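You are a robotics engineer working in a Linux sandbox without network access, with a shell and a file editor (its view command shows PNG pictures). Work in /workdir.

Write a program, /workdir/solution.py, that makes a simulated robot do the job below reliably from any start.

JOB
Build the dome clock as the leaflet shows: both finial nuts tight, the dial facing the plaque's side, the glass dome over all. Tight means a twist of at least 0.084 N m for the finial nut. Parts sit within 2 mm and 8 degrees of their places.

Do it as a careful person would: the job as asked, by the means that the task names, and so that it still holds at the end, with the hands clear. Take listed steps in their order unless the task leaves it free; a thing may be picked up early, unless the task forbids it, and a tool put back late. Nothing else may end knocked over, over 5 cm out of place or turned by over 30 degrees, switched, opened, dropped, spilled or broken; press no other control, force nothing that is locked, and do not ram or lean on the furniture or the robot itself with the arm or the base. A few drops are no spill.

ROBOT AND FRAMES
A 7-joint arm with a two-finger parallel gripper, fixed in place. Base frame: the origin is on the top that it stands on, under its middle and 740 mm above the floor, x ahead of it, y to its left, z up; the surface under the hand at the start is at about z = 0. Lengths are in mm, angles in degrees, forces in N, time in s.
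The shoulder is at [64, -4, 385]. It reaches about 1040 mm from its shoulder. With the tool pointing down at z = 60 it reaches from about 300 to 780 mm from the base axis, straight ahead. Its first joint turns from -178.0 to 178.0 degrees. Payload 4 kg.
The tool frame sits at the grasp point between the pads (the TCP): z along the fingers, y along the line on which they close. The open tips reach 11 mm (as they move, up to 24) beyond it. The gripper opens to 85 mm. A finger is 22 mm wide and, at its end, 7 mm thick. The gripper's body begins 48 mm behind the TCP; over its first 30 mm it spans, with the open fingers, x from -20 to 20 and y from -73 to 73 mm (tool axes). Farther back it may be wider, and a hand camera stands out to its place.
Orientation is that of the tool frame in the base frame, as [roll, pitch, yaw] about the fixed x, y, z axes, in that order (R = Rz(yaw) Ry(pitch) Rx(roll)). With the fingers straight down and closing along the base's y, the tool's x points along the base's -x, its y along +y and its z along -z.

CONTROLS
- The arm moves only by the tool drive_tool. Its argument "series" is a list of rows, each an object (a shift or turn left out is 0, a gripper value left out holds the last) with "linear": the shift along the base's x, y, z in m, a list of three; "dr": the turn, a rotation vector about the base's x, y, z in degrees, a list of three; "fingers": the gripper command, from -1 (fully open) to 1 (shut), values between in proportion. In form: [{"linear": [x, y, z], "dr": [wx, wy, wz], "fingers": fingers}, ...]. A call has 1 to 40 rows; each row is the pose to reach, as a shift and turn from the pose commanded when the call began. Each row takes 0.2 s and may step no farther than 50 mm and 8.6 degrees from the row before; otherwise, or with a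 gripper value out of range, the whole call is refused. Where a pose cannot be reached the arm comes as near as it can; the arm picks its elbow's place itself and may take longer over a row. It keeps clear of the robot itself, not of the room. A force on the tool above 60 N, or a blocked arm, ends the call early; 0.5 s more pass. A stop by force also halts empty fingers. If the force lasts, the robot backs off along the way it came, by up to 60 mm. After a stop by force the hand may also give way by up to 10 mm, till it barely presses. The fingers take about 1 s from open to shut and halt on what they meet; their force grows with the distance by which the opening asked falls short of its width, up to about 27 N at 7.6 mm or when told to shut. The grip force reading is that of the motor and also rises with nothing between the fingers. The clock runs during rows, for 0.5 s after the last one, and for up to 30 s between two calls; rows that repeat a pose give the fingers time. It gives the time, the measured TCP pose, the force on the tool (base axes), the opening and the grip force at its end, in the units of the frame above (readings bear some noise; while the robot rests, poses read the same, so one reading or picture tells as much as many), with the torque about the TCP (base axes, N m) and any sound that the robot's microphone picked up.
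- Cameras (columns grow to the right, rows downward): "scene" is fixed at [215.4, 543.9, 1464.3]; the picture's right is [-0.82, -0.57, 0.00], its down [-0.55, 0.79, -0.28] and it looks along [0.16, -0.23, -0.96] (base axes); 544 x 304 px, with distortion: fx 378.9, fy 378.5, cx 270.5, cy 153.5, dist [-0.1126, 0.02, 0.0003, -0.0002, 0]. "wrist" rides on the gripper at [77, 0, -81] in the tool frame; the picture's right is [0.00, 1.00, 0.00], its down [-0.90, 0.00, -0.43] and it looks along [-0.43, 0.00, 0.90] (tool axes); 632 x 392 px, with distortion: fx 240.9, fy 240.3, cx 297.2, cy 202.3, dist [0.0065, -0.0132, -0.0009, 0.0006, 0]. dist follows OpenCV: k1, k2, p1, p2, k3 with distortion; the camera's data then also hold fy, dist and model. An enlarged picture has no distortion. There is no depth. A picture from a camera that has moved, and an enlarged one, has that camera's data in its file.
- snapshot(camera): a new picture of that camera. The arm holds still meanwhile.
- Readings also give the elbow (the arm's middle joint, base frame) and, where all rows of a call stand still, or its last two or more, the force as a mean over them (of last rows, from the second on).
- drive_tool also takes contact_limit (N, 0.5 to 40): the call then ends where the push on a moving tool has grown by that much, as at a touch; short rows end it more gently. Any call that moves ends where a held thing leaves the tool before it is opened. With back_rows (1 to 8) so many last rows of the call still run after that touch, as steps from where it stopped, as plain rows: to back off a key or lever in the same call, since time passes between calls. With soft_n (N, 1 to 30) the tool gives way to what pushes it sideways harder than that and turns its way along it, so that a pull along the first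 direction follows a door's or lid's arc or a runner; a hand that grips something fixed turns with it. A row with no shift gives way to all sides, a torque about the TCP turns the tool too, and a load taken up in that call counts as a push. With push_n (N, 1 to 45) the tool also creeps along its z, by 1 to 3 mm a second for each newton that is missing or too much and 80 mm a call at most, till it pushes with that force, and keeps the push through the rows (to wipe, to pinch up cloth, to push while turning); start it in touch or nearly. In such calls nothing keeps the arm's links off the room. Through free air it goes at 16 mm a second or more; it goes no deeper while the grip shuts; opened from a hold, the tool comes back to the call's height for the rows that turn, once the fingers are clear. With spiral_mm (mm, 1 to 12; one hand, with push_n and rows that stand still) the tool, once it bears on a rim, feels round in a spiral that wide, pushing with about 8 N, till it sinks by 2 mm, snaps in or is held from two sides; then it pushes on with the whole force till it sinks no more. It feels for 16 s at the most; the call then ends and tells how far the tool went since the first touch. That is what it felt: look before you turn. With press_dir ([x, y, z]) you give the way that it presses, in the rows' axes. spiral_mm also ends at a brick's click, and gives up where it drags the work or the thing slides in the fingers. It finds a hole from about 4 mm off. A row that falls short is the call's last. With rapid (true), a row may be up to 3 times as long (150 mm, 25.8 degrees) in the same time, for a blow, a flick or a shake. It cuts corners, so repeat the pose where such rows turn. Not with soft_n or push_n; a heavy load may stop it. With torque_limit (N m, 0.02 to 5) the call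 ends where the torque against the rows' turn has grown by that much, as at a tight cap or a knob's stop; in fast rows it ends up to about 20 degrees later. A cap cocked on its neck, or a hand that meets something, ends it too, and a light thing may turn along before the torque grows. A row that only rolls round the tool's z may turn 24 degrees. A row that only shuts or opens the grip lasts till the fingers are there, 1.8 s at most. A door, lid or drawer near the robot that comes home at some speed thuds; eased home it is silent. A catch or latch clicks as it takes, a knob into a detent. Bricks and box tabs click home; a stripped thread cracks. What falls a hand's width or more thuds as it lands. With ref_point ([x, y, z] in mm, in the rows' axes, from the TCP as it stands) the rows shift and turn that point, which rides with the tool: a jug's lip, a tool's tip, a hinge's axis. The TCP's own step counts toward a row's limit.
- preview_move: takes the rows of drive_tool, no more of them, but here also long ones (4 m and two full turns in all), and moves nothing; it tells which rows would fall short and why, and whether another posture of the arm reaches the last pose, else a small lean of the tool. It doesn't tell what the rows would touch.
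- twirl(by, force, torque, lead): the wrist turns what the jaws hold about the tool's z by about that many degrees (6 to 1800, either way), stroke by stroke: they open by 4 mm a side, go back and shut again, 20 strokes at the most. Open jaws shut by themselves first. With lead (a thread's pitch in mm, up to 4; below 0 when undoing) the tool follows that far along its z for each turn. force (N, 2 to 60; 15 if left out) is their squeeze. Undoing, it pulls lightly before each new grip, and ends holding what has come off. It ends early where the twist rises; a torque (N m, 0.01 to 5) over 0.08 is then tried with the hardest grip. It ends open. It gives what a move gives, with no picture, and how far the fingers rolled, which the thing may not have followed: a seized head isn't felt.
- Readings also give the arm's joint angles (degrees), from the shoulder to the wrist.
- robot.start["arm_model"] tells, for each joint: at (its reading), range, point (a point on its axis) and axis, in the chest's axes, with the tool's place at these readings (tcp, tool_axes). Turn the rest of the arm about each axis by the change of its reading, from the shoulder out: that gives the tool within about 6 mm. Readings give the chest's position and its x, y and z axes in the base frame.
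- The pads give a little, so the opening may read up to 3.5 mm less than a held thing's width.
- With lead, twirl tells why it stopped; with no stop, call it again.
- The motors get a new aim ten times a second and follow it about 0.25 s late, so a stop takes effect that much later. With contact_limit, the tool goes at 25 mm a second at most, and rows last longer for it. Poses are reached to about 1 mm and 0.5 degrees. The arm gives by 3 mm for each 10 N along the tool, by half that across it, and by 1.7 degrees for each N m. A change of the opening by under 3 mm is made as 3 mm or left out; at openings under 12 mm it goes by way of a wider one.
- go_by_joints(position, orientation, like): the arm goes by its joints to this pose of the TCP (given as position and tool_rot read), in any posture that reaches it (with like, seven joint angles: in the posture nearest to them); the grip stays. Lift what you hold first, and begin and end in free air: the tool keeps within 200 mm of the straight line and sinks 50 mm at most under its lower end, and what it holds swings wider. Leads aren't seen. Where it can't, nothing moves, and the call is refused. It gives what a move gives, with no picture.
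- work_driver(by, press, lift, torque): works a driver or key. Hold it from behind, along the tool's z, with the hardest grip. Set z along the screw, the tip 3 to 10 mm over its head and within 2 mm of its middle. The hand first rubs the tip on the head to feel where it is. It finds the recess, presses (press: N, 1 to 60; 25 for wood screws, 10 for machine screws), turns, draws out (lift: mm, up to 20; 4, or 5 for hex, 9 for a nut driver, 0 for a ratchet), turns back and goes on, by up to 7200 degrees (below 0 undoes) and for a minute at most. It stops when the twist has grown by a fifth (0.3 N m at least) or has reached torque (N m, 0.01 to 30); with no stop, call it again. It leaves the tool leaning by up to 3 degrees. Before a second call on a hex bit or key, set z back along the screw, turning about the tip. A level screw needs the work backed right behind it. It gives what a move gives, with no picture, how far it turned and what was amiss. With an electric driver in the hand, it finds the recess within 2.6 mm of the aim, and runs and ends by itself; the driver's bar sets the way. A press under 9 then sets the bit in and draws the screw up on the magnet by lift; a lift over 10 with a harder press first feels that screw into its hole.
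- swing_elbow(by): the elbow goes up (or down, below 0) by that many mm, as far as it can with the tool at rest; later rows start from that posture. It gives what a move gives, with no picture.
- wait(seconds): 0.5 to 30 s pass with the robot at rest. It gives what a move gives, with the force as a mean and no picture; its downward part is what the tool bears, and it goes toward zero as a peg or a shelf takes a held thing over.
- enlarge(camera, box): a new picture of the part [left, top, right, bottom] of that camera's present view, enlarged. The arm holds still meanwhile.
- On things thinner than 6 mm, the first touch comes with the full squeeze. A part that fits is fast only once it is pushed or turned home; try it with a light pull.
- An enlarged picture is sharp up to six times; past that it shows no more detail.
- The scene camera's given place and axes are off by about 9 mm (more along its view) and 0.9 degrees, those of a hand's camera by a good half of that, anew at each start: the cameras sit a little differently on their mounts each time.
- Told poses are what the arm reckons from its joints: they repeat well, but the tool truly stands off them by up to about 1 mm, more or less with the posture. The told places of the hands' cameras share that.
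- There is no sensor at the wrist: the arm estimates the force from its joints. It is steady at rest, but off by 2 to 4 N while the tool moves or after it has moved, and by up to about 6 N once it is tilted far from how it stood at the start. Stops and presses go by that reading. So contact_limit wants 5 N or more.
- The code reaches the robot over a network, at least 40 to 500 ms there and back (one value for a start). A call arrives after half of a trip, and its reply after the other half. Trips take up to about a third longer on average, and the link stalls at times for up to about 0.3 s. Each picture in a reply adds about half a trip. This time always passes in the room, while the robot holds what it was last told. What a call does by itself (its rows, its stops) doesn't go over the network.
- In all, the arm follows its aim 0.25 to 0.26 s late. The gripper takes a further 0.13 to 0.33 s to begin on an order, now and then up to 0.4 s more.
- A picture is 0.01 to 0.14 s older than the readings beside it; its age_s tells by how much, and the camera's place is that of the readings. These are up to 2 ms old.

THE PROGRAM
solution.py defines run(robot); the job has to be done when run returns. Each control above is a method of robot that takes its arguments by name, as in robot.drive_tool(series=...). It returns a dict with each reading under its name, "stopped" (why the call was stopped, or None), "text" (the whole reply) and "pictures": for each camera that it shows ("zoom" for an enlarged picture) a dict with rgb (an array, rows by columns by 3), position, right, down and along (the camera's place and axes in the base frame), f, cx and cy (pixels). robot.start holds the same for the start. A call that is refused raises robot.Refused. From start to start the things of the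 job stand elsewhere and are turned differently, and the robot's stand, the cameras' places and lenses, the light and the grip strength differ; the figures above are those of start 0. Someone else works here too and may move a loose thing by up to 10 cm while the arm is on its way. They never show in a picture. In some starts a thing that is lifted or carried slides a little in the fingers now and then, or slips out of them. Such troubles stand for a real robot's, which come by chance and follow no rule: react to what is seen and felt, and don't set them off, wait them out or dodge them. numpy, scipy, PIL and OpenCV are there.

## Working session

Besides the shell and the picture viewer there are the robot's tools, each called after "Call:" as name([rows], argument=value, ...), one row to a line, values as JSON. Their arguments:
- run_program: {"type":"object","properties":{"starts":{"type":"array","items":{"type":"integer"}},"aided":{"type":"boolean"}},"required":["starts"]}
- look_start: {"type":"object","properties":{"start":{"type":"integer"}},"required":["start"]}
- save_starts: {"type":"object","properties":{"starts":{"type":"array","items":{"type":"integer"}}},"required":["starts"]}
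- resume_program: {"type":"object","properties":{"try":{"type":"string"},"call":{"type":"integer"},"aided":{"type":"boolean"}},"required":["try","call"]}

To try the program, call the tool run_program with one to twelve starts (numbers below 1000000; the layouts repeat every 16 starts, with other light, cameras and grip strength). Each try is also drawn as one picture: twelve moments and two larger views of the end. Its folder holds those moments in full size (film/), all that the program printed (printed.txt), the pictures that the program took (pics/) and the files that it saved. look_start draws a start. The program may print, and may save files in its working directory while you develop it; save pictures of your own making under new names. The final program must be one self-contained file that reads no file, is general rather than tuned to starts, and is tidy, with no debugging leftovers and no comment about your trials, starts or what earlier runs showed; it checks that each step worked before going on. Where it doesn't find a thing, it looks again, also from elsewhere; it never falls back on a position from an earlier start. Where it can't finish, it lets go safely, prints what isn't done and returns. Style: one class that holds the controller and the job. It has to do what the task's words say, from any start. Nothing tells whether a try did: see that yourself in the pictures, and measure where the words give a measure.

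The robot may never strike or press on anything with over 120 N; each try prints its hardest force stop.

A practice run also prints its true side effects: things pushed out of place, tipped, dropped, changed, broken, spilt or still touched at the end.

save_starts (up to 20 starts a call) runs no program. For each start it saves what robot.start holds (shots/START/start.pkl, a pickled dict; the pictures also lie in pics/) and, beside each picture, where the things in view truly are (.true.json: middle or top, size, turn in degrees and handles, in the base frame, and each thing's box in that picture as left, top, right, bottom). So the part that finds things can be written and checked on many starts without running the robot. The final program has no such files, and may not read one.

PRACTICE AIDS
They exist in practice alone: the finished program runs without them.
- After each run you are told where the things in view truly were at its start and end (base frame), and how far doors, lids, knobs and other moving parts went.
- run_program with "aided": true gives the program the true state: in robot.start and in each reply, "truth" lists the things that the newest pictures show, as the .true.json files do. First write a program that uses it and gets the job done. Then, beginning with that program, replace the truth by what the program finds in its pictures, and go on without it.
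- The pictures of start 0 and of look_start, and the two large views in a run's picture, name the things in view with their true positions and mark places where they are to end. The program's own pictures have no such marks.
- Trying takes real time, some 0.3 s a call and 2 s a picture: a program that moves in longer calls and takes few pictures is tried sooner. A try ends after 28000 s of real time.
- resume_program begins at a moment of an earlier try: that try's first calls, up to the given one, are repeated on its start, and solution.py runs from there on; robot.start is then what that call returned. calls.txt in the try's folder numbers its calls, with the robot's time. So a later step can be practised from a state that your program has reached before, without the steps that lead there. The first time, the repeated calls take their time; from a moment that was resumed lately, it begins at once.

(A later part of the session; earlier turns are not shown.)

```bash
cd /workdir && ls && wc -l dev/p*.py && cat dev/mk.sh && cat dev/patch.py
```

```text
__pycache__
dev
dev_backup1
dev_backup2
pics
runs
shots
show_truth.py
solution.py
start0
  195 dev/p1.py
  204 dev/p2.py
  137 dev/p3.py
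  237 dev/p4.py
   66 dev/p4b.py
  420 dev/p5.py
  270 dev/p6.py
  134 dev/p7.py
   96 dev/patch.py
   27 dev/patch_stock.py
   13 dev/patch_survey.py
 1799 total
#!/bin/bash
# usage: mk.sh [state.pkl] [extra.py]
cd /workdir; { cat dev/p1.py dev/p2.py dev/p3.py dev/p4.py dev/p4b.py dev/p5.py dev/p6.py dev/p7.py dev/patch.py; echo "RESUME='$1'"; [ -n "$2" ] && cat $2; } > solution.py; python3 -m py_compile solution.py
OMP_NUM_THREADS=1 python3 dev/smoke.py

import pickle,time,sys,traceback
np.set_printoptions(suppress=True,precision=2,linewidth=170)
ALL=[BASE,CUP,CARRIER,BALL,PLINTH,COLUMN,PLATFORM,NUT,MOVEMENT,CREST,DOME,LEFT_BOARD,RIGHT_BOARD,LEAFLET,STAND];KN={k.name:k for k in ALL}
class Spy:
    def __init__(s,robot): s.r=robot;s.n=0;s.start=robot.start;s.Refused=robot.Refused;s.truth={};s.f=open('log.txt','w',buffering=1);s.last=None;s.known={}
    def log(s,*a): print(f'[{s.n}]',*a,file=s.f)
    def __getattr__(s,name):
        def call(**k):
            s.n+=1
            try: r=getattr(s.r,name)(**k)
            except s.Refused as e: s.log(name,'REFUSED',e);raise
            if 'truth' in r:
                s.truth=r['truth']
                for t in s.truth:
                    old=s.known.setdefault(t['name'],[]);p=np.array(t['centre'],float)
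                    if not any(np.linalg.norm(p-o)<10 for o in old) and not(s.c.held and np.linalg.norm(p-s.c.held.pose[:3,3])<330 and s.c.held.kind.name.split()[-1] in t['name']):
                        if s.n>60: s.log('  NEWPOS',t['name'],p,'tilt',t['tilt'],'nearest old',min([int(np.linalg.norm(p-o)) for o in old],default=-1),'tool',s.c.tool[:3,3].round())
                        old.append(p)
            if 'position' in r:
                s.last=r;extra={a:b for a,b in k.items() if a not in('series','position','orientation','like')}
                s.log(' .',name[:5],len(k.get('series',[])),extra or '',r['position'],r['tool_rot'],'F',r['contact_force'],'g',r['finger_gap'],*(['STOP',r['stopped']] if r['stopped'] else []),*[f'{a}={r[a]}' for a in r if 'sound' in a or 'heard' in a])
                if name not in('drive_tool','go_by_joints') or r['stopped']: s.log('   TEXT',r['text'][:700].replace('\n',' | '))
            return r
        return call
def state(c):
    return dict(things=[(t.kind.name,t.pose.copy(),t.seat,t.staged) for t in c.things],held=c.things.index(c.held) if c.held in c.things else None,grip=c.grip and dict(vars(c.grip)),
        tool=c.tool,gap=c.gap,**{a:getattr(c,a,None) for a in('correction','mat','wood','table','mount','wall','aim','floor')})
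def instrument(c,spy):
    LOG=[];G=globals()
    pic=c.picture
    def picture(*a,**k):
        v=pic(*a,**k);v.name=spy.n;v.tool=c.tool;v.gap=c.gap
        if c.held: spy.log('  off aim',(c.tool-c.aim)[:3,3],twist(c.aim,c.tool))
        return v
    c.picture=picture
    PNG={}
    def pv(v):
        if v.name not in PNG: PNG[v.name]=cv2.imencode('.png',v.rgb)[1]
        return dict(png=PNG[v.name],name=v.name,pose=v.pose,told=v.told,f=v.f,centre=v.centre,tool=v.tool,gap=v.gap)
    f0=G['fit'];f1=G['recognise'];f2=G['find_hole']
    def fit(shape,T,views,*a,**k):
        r=f0(shape,T,views,*a,**k);who=sys._getframe(1).f_code.co_name
        if who in('refit','settle'):
            kind=[x for x in ALL if x.shape is shape][0];d=r[0][:3,3]-T[:3,3];w=twist(T,r[0])
            if who=='settle': d=d@c.tool[:3,:3];w=w@c.tool[:3,:3]
            if who=='settle' and sys._getframe(2).f_code.co_name!='sight_held': return r
            spy.log('  fit',who,kind.name,[v.name for v in views],'d',d,'w',w,f'share {r[1]:.2f} len {r[2]:.0f}')
            s=state(c);LOG.append(dict(n=spy.n,who=who,kind=kind.name,prior=T,pose=r[0],share=r[1],views=[pv(v) for v in views],state=s,truth=spy.truth))
        return r
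    def recognise(kinds,spots,views,others,wood):
        r=f1(kinds,spots,views,others,wood)
        spy.log('  recognise',[v.name for v in views],r and f'{r.kind.name} {carry(r.pose,r.kind.shape.middle)} tilt {angle(r.pose[:3,2],Z):.0f} share {r.share:.2f}')
        s=state(c);LOG.append(dict(n=spy.n,who='recognise',kinds=[k.name for k in kinds],spots=spots,kind=r and r.kind.name,pose=r and r.pose,views=[pv(v) for v in views],state=s,truth=spy.truth))
        return r
    def find_hole(ball,views,others):
        r=f2(ball,views,others);tr=[t['tilt'] for t in spy.truth if 'ball' in t['name'] and np.linalg.norm(t['centre']-ball[:3,3])<14]
        spy.log('  hole',f'tilt {angle(r[0],-Z):.0f} az {bearing(r[0]):.0f} score {r[1]:.1f} truth',tr)
        s=state(c);LOG.append(dict(n=spy.n,who='hole',kind=BALL.name,pose=ball,views=[pv(v) for v in views],state=s,truth=spy.truth))
        return r
    G.update(fit=fit,recognise=recognise,find_hole=find_hole)
    def wrapm(name,show):
        m=getattr(c,name)
        def w(*a,**k):
            if name in('fetch','insert','tighten','set_down'): pickle.dump(dict(state(c),lenses=c.lenses),open(f'state_{spy.n}.pkl','wb'))
            spy.log('==',name,show(*a),f'cpu {time.process_time():.0f}')
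            try: return m(*a,**k)
            except Trouble as e: spy.log('!! TROUBLE in',name,e);raise
        setattr(c,name,w)
    def way(w): T=w.tool;return f"c{w.cost:.0f} pitch{w.grip.pitch} hold{w.grip.hold[:3,3]} gap{w.gap} lean{np.degrees(np.arcsin(T[2,0])):.0f}/{np.degrees(np.arcsin(T[2,1])):.0f}"
    wrapm('fetch',lambda k,s:k.name);wrapm('pick',lambda t,w:f'{t.kind.name} {t.pose[:3,3]} tilt {angle(t.pose[:3,2],Z):.0f} '+way(w));wrapm('insert',lambda s:c.held.kind.name)
    for n in('set_down','tighten','recover','survey','take_stock','square_carrier'): wrapm(n,lambda *a:'')
    wrapm('search',lambda k,p:f'{k.name} {p}')
    m0=c.seated
    def seated(t,seat):
        r=m0(t,seat);g=t.kind.nearest(c.goal(t.kind,seat),t.pose);spy.log('  SEATED',t.kind.name,r,carry(t.pose,t.kind.shape.middle)-carry(g,t.kind.shape.middle),twist(g,t.pose));return r
    c.seated=seated
    return LOG
def run(robot):
    spy=Spy(robot)
    if RESUME:
        s=pickle.load(open(RESUME,'rb'));spy.start=dict(robot.start,pictures=s['lenses']);spy.n=int(RESUME.split('_')[-1][:-4])
    c=spy.c=Clockmaker(spy)
    if RESUME:
        for a in('correction','mat','wood','table','mount','wall','aim'): setattr(c,a,s[a])
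        c.things=[]
        for n,T,seat,st in s['things']: t=Thing(KN[n],T);t.seat=seat;t.staged=st;c.things.append(t)
        if s['held'] is not None: c.held=c.things[s['held']];c.grip=Record(**s['grip'])
    LOG=instrument(c,spy)
    try: main(c)
    except SystemExit: pass
    except Exception: traceback.print_exc(file=sys.stdout)
    finally: pickle.dump(LOG,open('fits.pkl','wb'))
    for t in spy.truth: spy.log('END',t['name'],t['centre'],t['yaw'],t['tilt'])
    print('calls',spy.n,'cpu',round(time.process_time()))
def main(c): c.build()
```

```bash
cd /workdir && cat dev/p1.py dev/p2.py
```

```text
"""Builds the dome clock of the leaflet with a 7-joint arm, a parallel gripper and a hand camera.

Every part has a small solid model. The models are fitted to the edges in enlarged pictures, on the
table, in the fingers and on the clock, and the same models keep the hand clear of its surroundings.
Lengths are in mm and angles in degrees; a pose is a 4 x 4 matrix in the robot's base frame.
"""
from functools import lru_cache
from itertools import combinations, product
from types import SimpleNamespace as Record

import cv2
import numpy as np
import scipy.fft
from scipy import ndimage
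from scipy.spatial import ConvexHull
from scipy.spatial.distance import cdist
from scipy.spatial.transform import Rotation

X, Y, Z = np.eye(3)


# ---------------------------------------------------------------------------------------- poses

def unit(v):
    return np.asarray(v, float) / max(np.linalg.norm(v), 1e-12)


def shift(*v):
    """The pose that only translates, by a vector or by three numbers."""
    T = np.eye(4)
    T[:3, 3] = np.ravel(v)
    return T


def turn(axis, degrees=None):
    """The pose that only rotates, about an axis or by a rotation vector in degrees."""
    T = np.eye(4)
    vector = np.radians(axis) if degrees is None else unit(axis) * np.radians(degrees)
    T[:3, :3] = cv2.Rodrigues(np.asarray(vector, float))[0]
    return T


def frame(x, z, origin=(0, 0, 0)):
    """The pose with this z axis and an x axis as near to the given one as can be."""
    T = shift(origin)
    z = unit(z)
    y = unit(np.cross(z, x))
    T[:3, :3] = np.column_stack([np.cross(y, z), y, z])
    return T


def swing(a, b):
    """The smallest rotation that takes direction a to direction b."""
    axis = np.cross(a, b)
    return turn(axis if np.linalg.norm(axis) > 1e-9 else np.cross(a, [0.6, 0.7, 0.4]), angle(a, b))


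def inverse(T):
    U = np.eye(4)
    U[:3, :3] = T[:3, :3].T
    U[:3, 3] = -T[:3, :3].T @ T[:3, 3]
    return U


def placed(T, origin):
    """T with its origin put elsewhere."""
    return shift(np.asarray(origin, float) - T[:3, 3]) @ T


def carry(T, points):
    return np.asarray(points, float) @ T[:3, :3].T + T[:3, 3]


def twist(A, B):
    """The rotation vector, in degrees, that turns pose A into pose B."""
    return Rotation.from_matrix(B[:3, :3] @ A[:3, :3].T).as_rotvec(degrees=True)


def angle(a, b):
    return np.degrees(np.arccos(np.clip(unit(a) @ unit(b), -1, 1)))


def bearing(v):
    return np.degrees(np.arctan2(v[1], v[0]))


def heading(degrees):
    return turn(Z, degrees)[:3, 0]


def wrap(degrees, period=360):
    return (degrees + period / 2) % period - period / 2


def pointing(towards, lean=0, origin=(0, 0, 0)):
    """The tool pointing down with its camera towards a bearing; a positive lean raises the camera."""
    return frame(heading(towards), -Z, origin) @ turn(Y, lean)


# --------------------------------------------------------------------------------- solid models

def lathe(*profile, at=np.eye(4), sides=36):
    """The corners of a convex solid of revolution with the profile (radius, height), ..."""
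    a = np.arange(sides) * 2 * np.pi / sides
    grown = 1 + (np.pi / sides) ** 2 / 3
    return carry(at, [(r * grown * np.cos(t), r * grown * np.sin(t), z) for r, z in profile for t in a])


def prism(outline, low, high, at=np.eye(4)):
    return carry(at, [(x, y, z) for x, y in outline for z in (low, high)])


def block(x0, x1, y0, y1, z0, z1, at=np.eye(4)):
    return prism([(x0, y0), (x1, y0), (x1, y1), (x0, y1)], z0, z1, at)


def bore(at, radius, bevel=0.0, owner=0):
    """The rims of a hole that opens along the z axis of a pose, as (start, end, normal, owner) edges."""
    a = np.arange(25) * 2 * np.pi / 24
    out = np.column_stack([np.cos(a), np.sin(a), 0 * a])
    rims = [(out * (radius + bevel), np.tile(Z, (25, 1)))]
    if bevel:
        rims.append((out * radius - Z * bevel, (Z - out) / np.sqrt(2)))
    return [(carry(at, p[:-1]), carry(at, p[1:]), n[:-1] @ at[:3, :3].T, owner) for p, n in rims]


def window(at, x, y):
    """The rim of a rectangular opening, given by half its sides, as edges like those of a bore."""
    corners = carry(at, [(x, y, 0), (-x, y, 0), (-x, -y, 0), (x, -y, 0)])
    return [(corners, np.roll(corners, 1, axis=0), np.tile(at[:3, 2], (4, 1)), 0)]


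def model(solids, bores=(), glass=(), grain=2.5):
    """A model made of convex solids: their faces, their edges and points spread over their surface."""
    hulls, edges, cloud = [], [], []
    for index, corners in enumerate([*solids, *glass]):
        hull = ConvexHull(corners)
        normals = hull.equations[:, :3]
        face, side = np.nonzero(hull.neighbors > np.arange(len(normals))[:, None])
        other = hull.neighbors[face, side]
        bend = np.sum(normals[face] * normals[other], axis=1)
        ends = [corners[hull.simplices[face, (side + k) % 3]] for k in (1, 2)]
        real = bend < 0.99999
        edges.append((ends[0][real], ends[1][real], normals[face][real], normals[other][real],
                      bend[real] < 0.95, np.full(real.sum(), index)))
        low, high = corners.min(axis=0), corners.max(axis=0)
        hulls.append(Record(corners=corners[hull.vertices], planes=np.unique(hull.equations.round(5), axis=0),
                            low=low, high=high, middle=(low + high) / 2, radius=np.linalg.norm(high - low) / 2,
                            opaque=index < len(solids)))
        triangles = corners[hull.simplices]
        steps = np.ceil(np.linalg.norm(triangles - np.roll(triangles, 1, axis=1), axis=2).max(axis=1) / grain)
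        for n in np.unique(steps).astype(int):
            i, j = np.triu_indices(n + 1)
            cloud.append((np.column_stack([i, j - i, n - j]) / n @ triangles[steps == n]).reshape(-1, 3))
    for a, b, normal, owner in (rim for hole in bores for rim in hole):
        edges.append((a, b, normal, normal, np.ones(len(a), bool), np.full(len(a), owner)))
    a, b, left, right, sharp, owner = (np.concatenate(column) for column in zip(*edges))
    corners = np.concatenate([hull.corners for hull in hulls])
    cloud = np.concatenate([corners, *cloud])
    cloud = cloud[np.unique(np.floor(cloud / grain) @ [1, 1e3, 1e6], return_index=True)[1]]
    middle = (corners.min(axis=0) + corners.max(axis=0)) / 2
    return Record(hulls=hulls, a=a, b=b, left=left, right=right, sharp=sharp, owner=owner, cloud=cloud,
                  corners=corners, middle=middle, radius=np.linalg.norm(corners - middle, axis=1).max())


def hidden(points, eye, shape, T=np.eye(4), margin=0.0, owner=None, glass=False):
    """Which of the points a model at pose T hides from the eye."""
    back = inverse(T)
    points, eye = carry(back, points), carry(back, eye)
    rays = eye - points
    covered = np.zeros(len(points), bool)
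    length = np.sum(rays * rays, axis=1)

    def passing(body):
        along = np.clip(np.sum((body.middle - points) * rays, axis=1) / length, 0, 1)
        return np.linalg.norm(points + rays * along[:, None] - body.middle, axis=1) < body.radius + 2 * max(margin, 0)

    for index, hull in enumerate(shape.hulls if passing(shape).any() else ()):
        near = passing(hull) & ~covered & (owner != index)
        if (hull.opaque or glass) and near.any():
            slope = rays[near] @ hull.planes[:, :3].T
            slope[np.abs(slope) < 1e-9] = 1e-9
            cut = (margin - points[near] @ hull.planes[:, :3].T - hull.planes[:, 3]) / slope
            enter = np.where(slope < 0, cut, 0).max(axis=1).clip(0, None)
            covered[near] = enter < np.where(slope > 0, cut, 1).min(axis=1).clip(None, 1)
    return covered



def touches(shape, T, cloud, margin, below):
    """Whether a model, at pose T or straight above it, comes within a margin of points not well below all of it."""
    corners = carry(T, shape.corners)
    low, high = corners.min(axis=0) - [2 * margin, 2 * margin, below], corners.max(axis=0) + [2 * margin, 2 * margin, 1e4]
    near = cloud[np.all((cloud > low) & (cloud < high), axis=1)]
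    return len(near) > 0 and hidden(near, T[:3, 3] - 1e6 * Z, shape, T, margin, glass=True).any()

# ---------------------------------------------------------------------------------------- things

ROD, PIN_CIRCLE, PLATE_TOP, BOARD_TOP = 39.05, 22.0, 19.5, 9.0
OVER, FACING = turn(X, 180), turn(X, 90)
SIDES = (1, -1)


class Kind:
    """A kind of thing. Its origin lies on its axis, where it sits on the part below it.

    period: the turn about its axis that leaves it unchanged; 0 if it is round.
    holds: where the pads take it, as (height, bearing of the closing axis, width, depths of the fingertips).
    rests: the attitudes in which to look for it, as (tilt, turn about its own axis).
    paint: for those of its solids that don't have its colour, how far they differ: 0 if uncertain, -1 if plainly.
    host, entry: the kind of part that guides it to its seat, and from how far above the seat.
    settles: the tilt from which it still comes to stand upright when it is let go.
    """

    def __init__(self, name, shape, period=0, holds=(), rests=((0, 0),), colour="brass", paint=(),
                 host=None, entry=0.0, settles=5.0):
        self.name, self.shape, self.period, self.holds, self.rests = name, shape, period, holds, rests
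        self.colour, self.paint = colour, dict(paint)
        self.host, self.entry, self.settles = host, entry, settles

    def nearest(self, goal, T):
        """Of the poses that its symmetry makes equal to a goal, the one nearest to pose T."""
        spin = bearing((inverse(goal) @ swing(T[:3, 2], goal[:3, 2]) @ T)[:3, 0])
        return goal @ turn(Z, spin - wrap(spin, self.period) if self.period else spin)

    def variants(self, T):
        """Poses that its symmetry makes equal to pose T, among them those with a level y axis."""
        if not self.period:
            T = frame(Z if abs(T[2, 2]) < 0.999 else X, T[:3, 2], T[:3, 3])
        return [T @ turn(Z, spin) for spin in range(0, 360, self.period or 15)]


def tilts(*angles, spins=(0,)):
    return [(0, 0)] + [(tilt, spin) for tilt in angles for spin in spins]


def pin(radius, low, high, x=0.0, y=0.0, bevel=0.9):
    return lathe((radius, low), (radius, high - bevel), (radius - bevel, high), at=shift(x, y, 0), sides=20)


BASE = Kind("base", model(
    [lathe((64, 0), (64, 7), (58.1, 13.4), sides=72), lathe((49.3, 13.4), (49.3, 17.3), (47.75, 19.5), sides=72),
     pin(4, 19.5, 23.4), block(-17.1, 17.1, -65.7, -60, 0.6, 9)]
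    + [pin(2.5, 19.5, 98.7, s * ROD, bevel=1.2) for s in SIDES]), 360, paint={0: -0.5, 4: 0, 5: 0})
CUP = Kind("guard cup", model(
    [lathe((10, 0), (10, 5)), lathe((12, 5), (12, 11.6), (11, 12.8))],
    [bore(shift(0, 0, 12.8), 2.75, 1.3, 1), bore(OVER, 4.3, 0.8)]),
    holds=[(8.3, 90, 23.5, (4.5, 3))], rests=tilts(25, 45, 68, 90, 115, 150, 180),
    host=BASE, entry=3.9, settles=35)
CARRIER = Kind("pendulum carrier", model(
    [lathe((1.7, 0), (2.5, 0.9), (2.5, 38)), lathe((7, 8), (7, 11.3), (5.5, 12.9)), pin(1.6, 51.8, 58, bevel=0.4),
     lathe((4.5, 37.8), (6.25, 39.3), (6.25, 50), (4.5, 51.8))]
    + [carry(turn(Z, a), solid) for a in (45, 135, 225, 315) for solid in (
        block(0, PIN_CIRCLE, -2.05, 2.05, 8.1, 10.4), pin(1.8, 10.6, 19.3, PIN_CIRCLE),
        lathe((4.95, 8), (4.95, 10.6), at=shift(PIN_CIRCLE, 0, 0), sides=24))]), 90,
    holds=[(44.5, spin, 12, (7, 4)) for spin in range(0, 90, 15)], rests=tilts(22, 45, 70, 90, 112, spins=(0, 45)),
    host=CUP, entry=8.0, settles=25)
BALL = Kind("pendulum ball", model(
    [lathe(*[(8.5 * np.sin(t), 7.5 - 8.5 * np.cos(t)) for t in np.linspace(0.49, 3.07, 18)])], [bore(OVER, 2.1, 0.8)]),
    holds=[(7.5, 90, 16, (4.5, 3, 2))], host=CARRIER, entry=8.7, settles=10)
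PLINTH = Kind("column plinth", model(
    [lathe((7.25, 0), (8.8, 1.7), (8.8, 8.3), (7.25, 10))], [bore(shift(0, 0, 10), 2.8, 0.9), bore(OVER, 2.8, 0.9)]),
    holds=[(5, 90, 16.5, (3.3, 2, 1))], rests=tilts(25, 46, 68, 90), host=BASE, entry=79.2, settles=35)
COLUMN = Kind("fluted column", model(
    [lathe((5.87, 0), (5.87, 55.9)), lathe((6.25, 2.8), (6.25, 53.1))], [bore(shift(0, 0, 55.9), 2.8), bore(OVER, 2.8)]),
    holds=[(45, 90, 12, (10, 3.5))], rests=tilts(75, 90), colour="ivory", host=BASE, entry=69.2)
PLATFORM = Kind("platform", model(
    [prism([(s * (ROD + 8.05 * np.cos(t)), 8.05 * np.sin(t)) for s in SIDES for t in np.linspace(-1.31, 1.31, 11)]
           + [(s * 19.2, k * 13.05) for s in SIDES for k in SIDES], 0, 4)] + [pin(2, 4, 11.8, s * 12) for s in SIDES],
    [bore(shift(s * ROD, 0, 2) @ T @ shift(0, 0, 2), 2.75) for s in SIDES for T in (np.eye(4), OVER)]), 180,
    holds=[(2, 90, 26, (5, 1))], rests=tilts(15, spins=(0, 90)) + [(90, 90), (150, 90)],
    host=BASE, entry=13.2, settles=60)
NUT = Kind("finial nut", model(
    [lathe((6.4, 0), (7.15, 0.8), (7.15, 10.3), (6.4, 11.1)), lathe((3, 11.1), (3, 13.3)),
     lathe((3.4, 13.3), (5, 14.2), (4.5, 17.2), (0.3, 25.3))], [bore(OVER, 2.75, 0.9)]),
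    holds=[(5.5, 90, 13.5, (3.8, 2.5, 1.5))], rests=tilts(65, 90, 115), host=PLATFORM, entry=9.2, settles=25)
MOVEMENT = Kind("movement", model(
    [block(-22, 22, -12, 12, 0, 50), lathe((26, 13.5), (26, 16.3), at=shift(0, 0, 28.2) @ FACING, sides=48)],
    [bore(shift(s * 10, 0, 50), 1.95) for s in SIDES] + [bore(shift(s * 12, 0, 0) @ OVER, 2.25) for s in SIDES]
    + [window(shift(s * 22, 0, 26) @ turn(Y, s * 90), 16, 10.4) for s in SIDES]
    + [bore(shift(0, -16.3, 28.2) @ FACING, 24.6, owner=1)]), 360,
    holds=[(46, side, 44, (13, 8)) for side in (0, 180)] + [(34, side, 28.3, (12, 7)) for side in (90, 270)],
    rests=tilts(22, 68, 88, 110, spins=(0, 90, 180, 270)) + [(180, 0)], paint={1: -0.3},
    host=PLATFORM, entry=7.8, settles=15)
CREST = Kind("crest", model(
    [prism([(s * x, z) for s in SIDES for x, z in ((17, 0), (17, 4.8), (6.3, 12.5))], -2.05, 2.05, FACING),
     lathe((6.5, -1.98), (6.5, 1.98), at=shift(0, 0, 13) @ FACING)]
    + [lathe((5.05, -1.98), (5.05, 1.98), at=shift(s * 14, 0, 5) @ FACING) for s in SIDES]
    + [lathe((0.9, -6), (1.65, -5.2), (1.65, 0), at=shift(s * 10, 0, 0), sides=16) for s in SIDES],
    [bore(shift(x, 0, z) @ turn(X, s * 90) @ shift(0, 0, 2.1), r) for s in SIDES
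     for x, z, r in ((0, 13, 3), (14, 5, 2), (-14, 5, 2))]), 180,
    holds=[(11, 90, 4, (5,)), (5, 0, 38, (3, 1))], rests=[(0, 0), (90, 90), (70, 90), (110, 90)],
    host=MOVEMENT, entry=6.0, settles=0.1)
DOME = Kind("glass dome", model(
    [lathe((5.7, 154), (5.7, 163.5)), lathe((9.6, 163.5), (10.9, 164.8), (10.9, 174.4), (8, 177.8))],
    glass=[lathe((51, 2.7), *[(51 * np.cos(t), 107 + 49 * np.sin(t)) for t in np.linspace(0, 1.45, 9)], sides=48),
           lathe((53.4, 0), (53.4, 2.7), sides=48)], grain=5),
    holds=[(169.5, 90, 21.5, (7,))], host=BASE, entry=146.0)
LEFT_BOARD = Kind("pendulum board", model(
    [block(-94.5, 94.5, -114.5, 114.5, 0, BOARD_TOP), pin(8, 9, 21, 47, -14.5), pin(3.7, 9, 12, 64.8, -84.5)]
    + [solid for x in (-69.3, -19.3) for solid in [pin(2.3, 9, 16, x, 26)] + [
        part for y in (-34.5, -84.5) for part in (pin(4.5, 9, 15, x, y), pin(1.7, 15, 22, x, y))]], grain=3.5), 360)
RIGHT_BOARD = Kind("movement board", model(
    [block(-74.5, 74.5, -114.5, 114.5, 0, BOARD_TOP)] + [pin(2.2, 9, 16, x, -89) for x in (-45.5, 4.5)]
    + [block(x - 3, x + 3, -38, -22, 9, 19) for x in (-27, 25)] + [pin(4, 9, 20, x, 29.7) for x in (33.3, 53.3)],
    grain=3.5), 360)
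LEAFLET = Kind("leaflet", model(
    [prism([(0, 0), (0, 3.3), (151, 266), (193, 0)], -212, 212, frame(Y, X))], grain=7), 360)
STAND = Kind("stand", model(
    [lathe((111, 0), (111, 70)), block(-95, 122, -134, 217, 66, 101), lathe((36, 100), (36, 700), at=shift(-50, 165, 0)),
     lathe((46, 100), (46, 440), at=shift(60, 0, 0))], grain=6))
HOLDERS = [(LEFT_BOARD, COLUMN, shift(-45.7, 85.5, 9)), (LEFT_BOARD, COLUMN, shift(29.3, 85.5, 9)),
           (RIGHT_BOARD, PLATFORM, shift(-0.9, -29.8, 19)), (RIGHT_BOARD, CREST, shift(43.3, 29.7, 20.1))]
BOARDS = (LEFT_BOARD, RIGHT_BOARD)
STEPS = ([(CUP, shift(0, 0, 19.5)), (CARRIER, shift(0, 0, 24.7))]
         + [(BALL, turn(Z, a) @ shift(PIN_CIRCLE, 0, 35.3)) for a in (45, 225, 135, 315)]
         + [(part, shift(s * ROD, 0, z)) for part, z in ((PLINTH, 19.5), (COLUMN, 29.5)) for s in SIDES]
         + [(PLATFORM, shift(0, 0, 85.5))] + [(NUT, shift(s * ROD, 0, 89.5)) for s in SIDES]
         + [(MOVEMENT, shift(0, 0, 89.5)), (CREST, shift(0, 0, 139.5)), (DOME, shift(0, 0, 13.7))])


# --------------------------------------------------------------------------------- hand and arm

SHOULDER = np.array([60.0, 0.0, 384.8])
UPPER_ARM, FOREARM, WRIST = 420.8, 314.3, 309.5
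MAST = 92.0  # beyond this angle of the first joint the upper arm nears the mast on the robot's stand


def fingertip(gap):
    """How far the fingertips reach beyond the TCP at an opening."""
    return np.sqrt(57.5 ** 2 - (gap / 2 - 5.7) ** 2) - 33


@lru_cache(None)
def hand(gap, whole=True):
    """The gripper in the tool frame, whole or only as far as its own camera sees it."""
    y, z = gap / 2, fingertip(gap)
    side = frame(Y, X)
    links = [([(y, z), (y + 7.5, z), (y + 7.5, z - 37.5), (y, z - 37.5)], 11),
             ([(y + 7, z - 7), (y + 13, z - 7), (y + 19, z - 35), (y + 7, z - 35)], 9),
             ([(y, z - 40), (y + 8, z - 36), (y + 17, z - 38), (y + 17, z - 50), (y + 1, z - 56)], 15),
             ([(y + 16, z - 41), (y + 31, z - 43), (y + 34, z - 52), (y / 5 + 63, z - 92), (30, -88)], 13),
             ([(y * 0.8 + 1, z * 0.75 - 51), (y * 0.8 + 14, z * 0.75 - 51), (24, -80), (5, -80)], 20)]
    solids = [prism([(s * a, b) for a, b in outline], -half, half, side) for outline, half in links for s in (1, -1)]
    solids.append(block(-20, 20, -40, 40, -80, -50))
    if whole:
        solids += [lathe((36, -74), (46, -105), (48, -355), sides=12), block(56, 108, -24, 24, -114, -70),
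                   block(0, 77, -49, 49, -192, -130), block(-64, 0, -26, 26, -143, -103)]
    return model(solids, grain=50)


def posture(T, near):
    """Joint angles, well within their ranges, that put the tool at a pose, and how awkward they are."""
    wrist = T[:3, 3] - WRIST * T[:3, 2] - SHOULDER
    span = np.linalg.norm(wrist)
    best = None, np.inf
    if not 258 < span < 726:
        return best
    elbow = np.degrees(np.arccos((span ** 2 - UPPER_ARM ** 2 - FOREARM ** 2) / (2 * UPPER_ARM * FOREARM)))
    for swivel in (0, 15, -15, 30, -30, 45, -45):
        bent = turn(Z, -swivel) @ turn(Y, elbow)
        v = UPPER_ARM * Z + FOREARM * bent[:3, 2]
        out = wrist[0] ** 2 + wrist[1] ** 2 - v[1] ** 2
        if out < 40 ** 2 or abs(swivel) > best[1]:
            continue
        first = bearing(wrist) - bearing([out ** 0.5, v[1]])
        second = bearing([wrist[2], out ** 0.5]) - bearing([v[2], v[0]])
        rest = (turn(Z, first) @ turn(Y, second) @ bent)[:3, :3].T @ T[:3, :3] * [-1, -1, 1]
        a, b = bearing(rest[:, 2]), angle(rest[:, 2], Z)
        c = bearing(((turn(Z, a) @ turn(Y, b))[:3, :3].T @ rest)[:, 0])
        for fifth, sixth, seventh in ((-a, b, -c), (180 - a, -b, 180 - c)):
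            q = wrap(np.array([first, second, swivel, elbow, fifth, sixth, seventh]))
            cost = abs(swivel) + 0.3 * abs(q[4]) + max(0, 12 - abs(q[5])) + 0.05 * np.abs(q - near).sum()
            if np.all(np.abs(q) < [160, 116, 90, 144, 150, 110, 163]) and q[0] < MAST and cost < best[1]:
                best = q, cost
    return best


def limbs(q):
    """The elbow's and the wrist's places and the tool's pose at some joint angles."""
    elbow = shift(SHOULDER) @ turn(Z, q[0]) @ turn(Y, q[1]) @ turn(Z, -q[2]) @ shift(Z * UPPER_ARM)
    wrist = elbow @ turn(Y, q[3]) @ turn(Z, -q[4]) @ shift(Z * FOREARM)
    return elbow[:3, 3], wrist[:3, 3], wrist @ turn(Y, q[5]) @ turn(Z, 180 - q[6]) @ shift(Z * WRIST)


def nudged(q, T):
    """Joint angles near to q that come close to a pose near to theirs."""
    for _ in range(3):
        here = limbs(q)[2]
        gaps = [np.r_[U[:3, 3] - here[:3, 3], 5 * twist(here, U)] for U in [T] + [limbs(q + e)[2] for e in np.eye(7)]]
        q = q + np.linalg.lstsq(np.vstack([np.transpose(gaps[1:]), 0.5 * np.eye(7)]), np.r_[gaps[0], np.zeros(7)])[0]
    return q


def passes(elbow, wrist, cloud):
    """Whether the forearm stays clear of a cloud of points, leaving out those on the robot's own stand."""
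    points = cloud[(cloud[:, 2] > min(elbow[2], wrist[2]) - 60) & (np.hypot(cloud[:, 0], cloud[:, 1]) > 220)] - wrist
    along = np.clip(points @ unit(elbow - wrist), 0, FOREARM)
    return not np.any(np.linalg.norm(points - along[:, None] * unit(elbow - wrist), axis=1) < 60)
```

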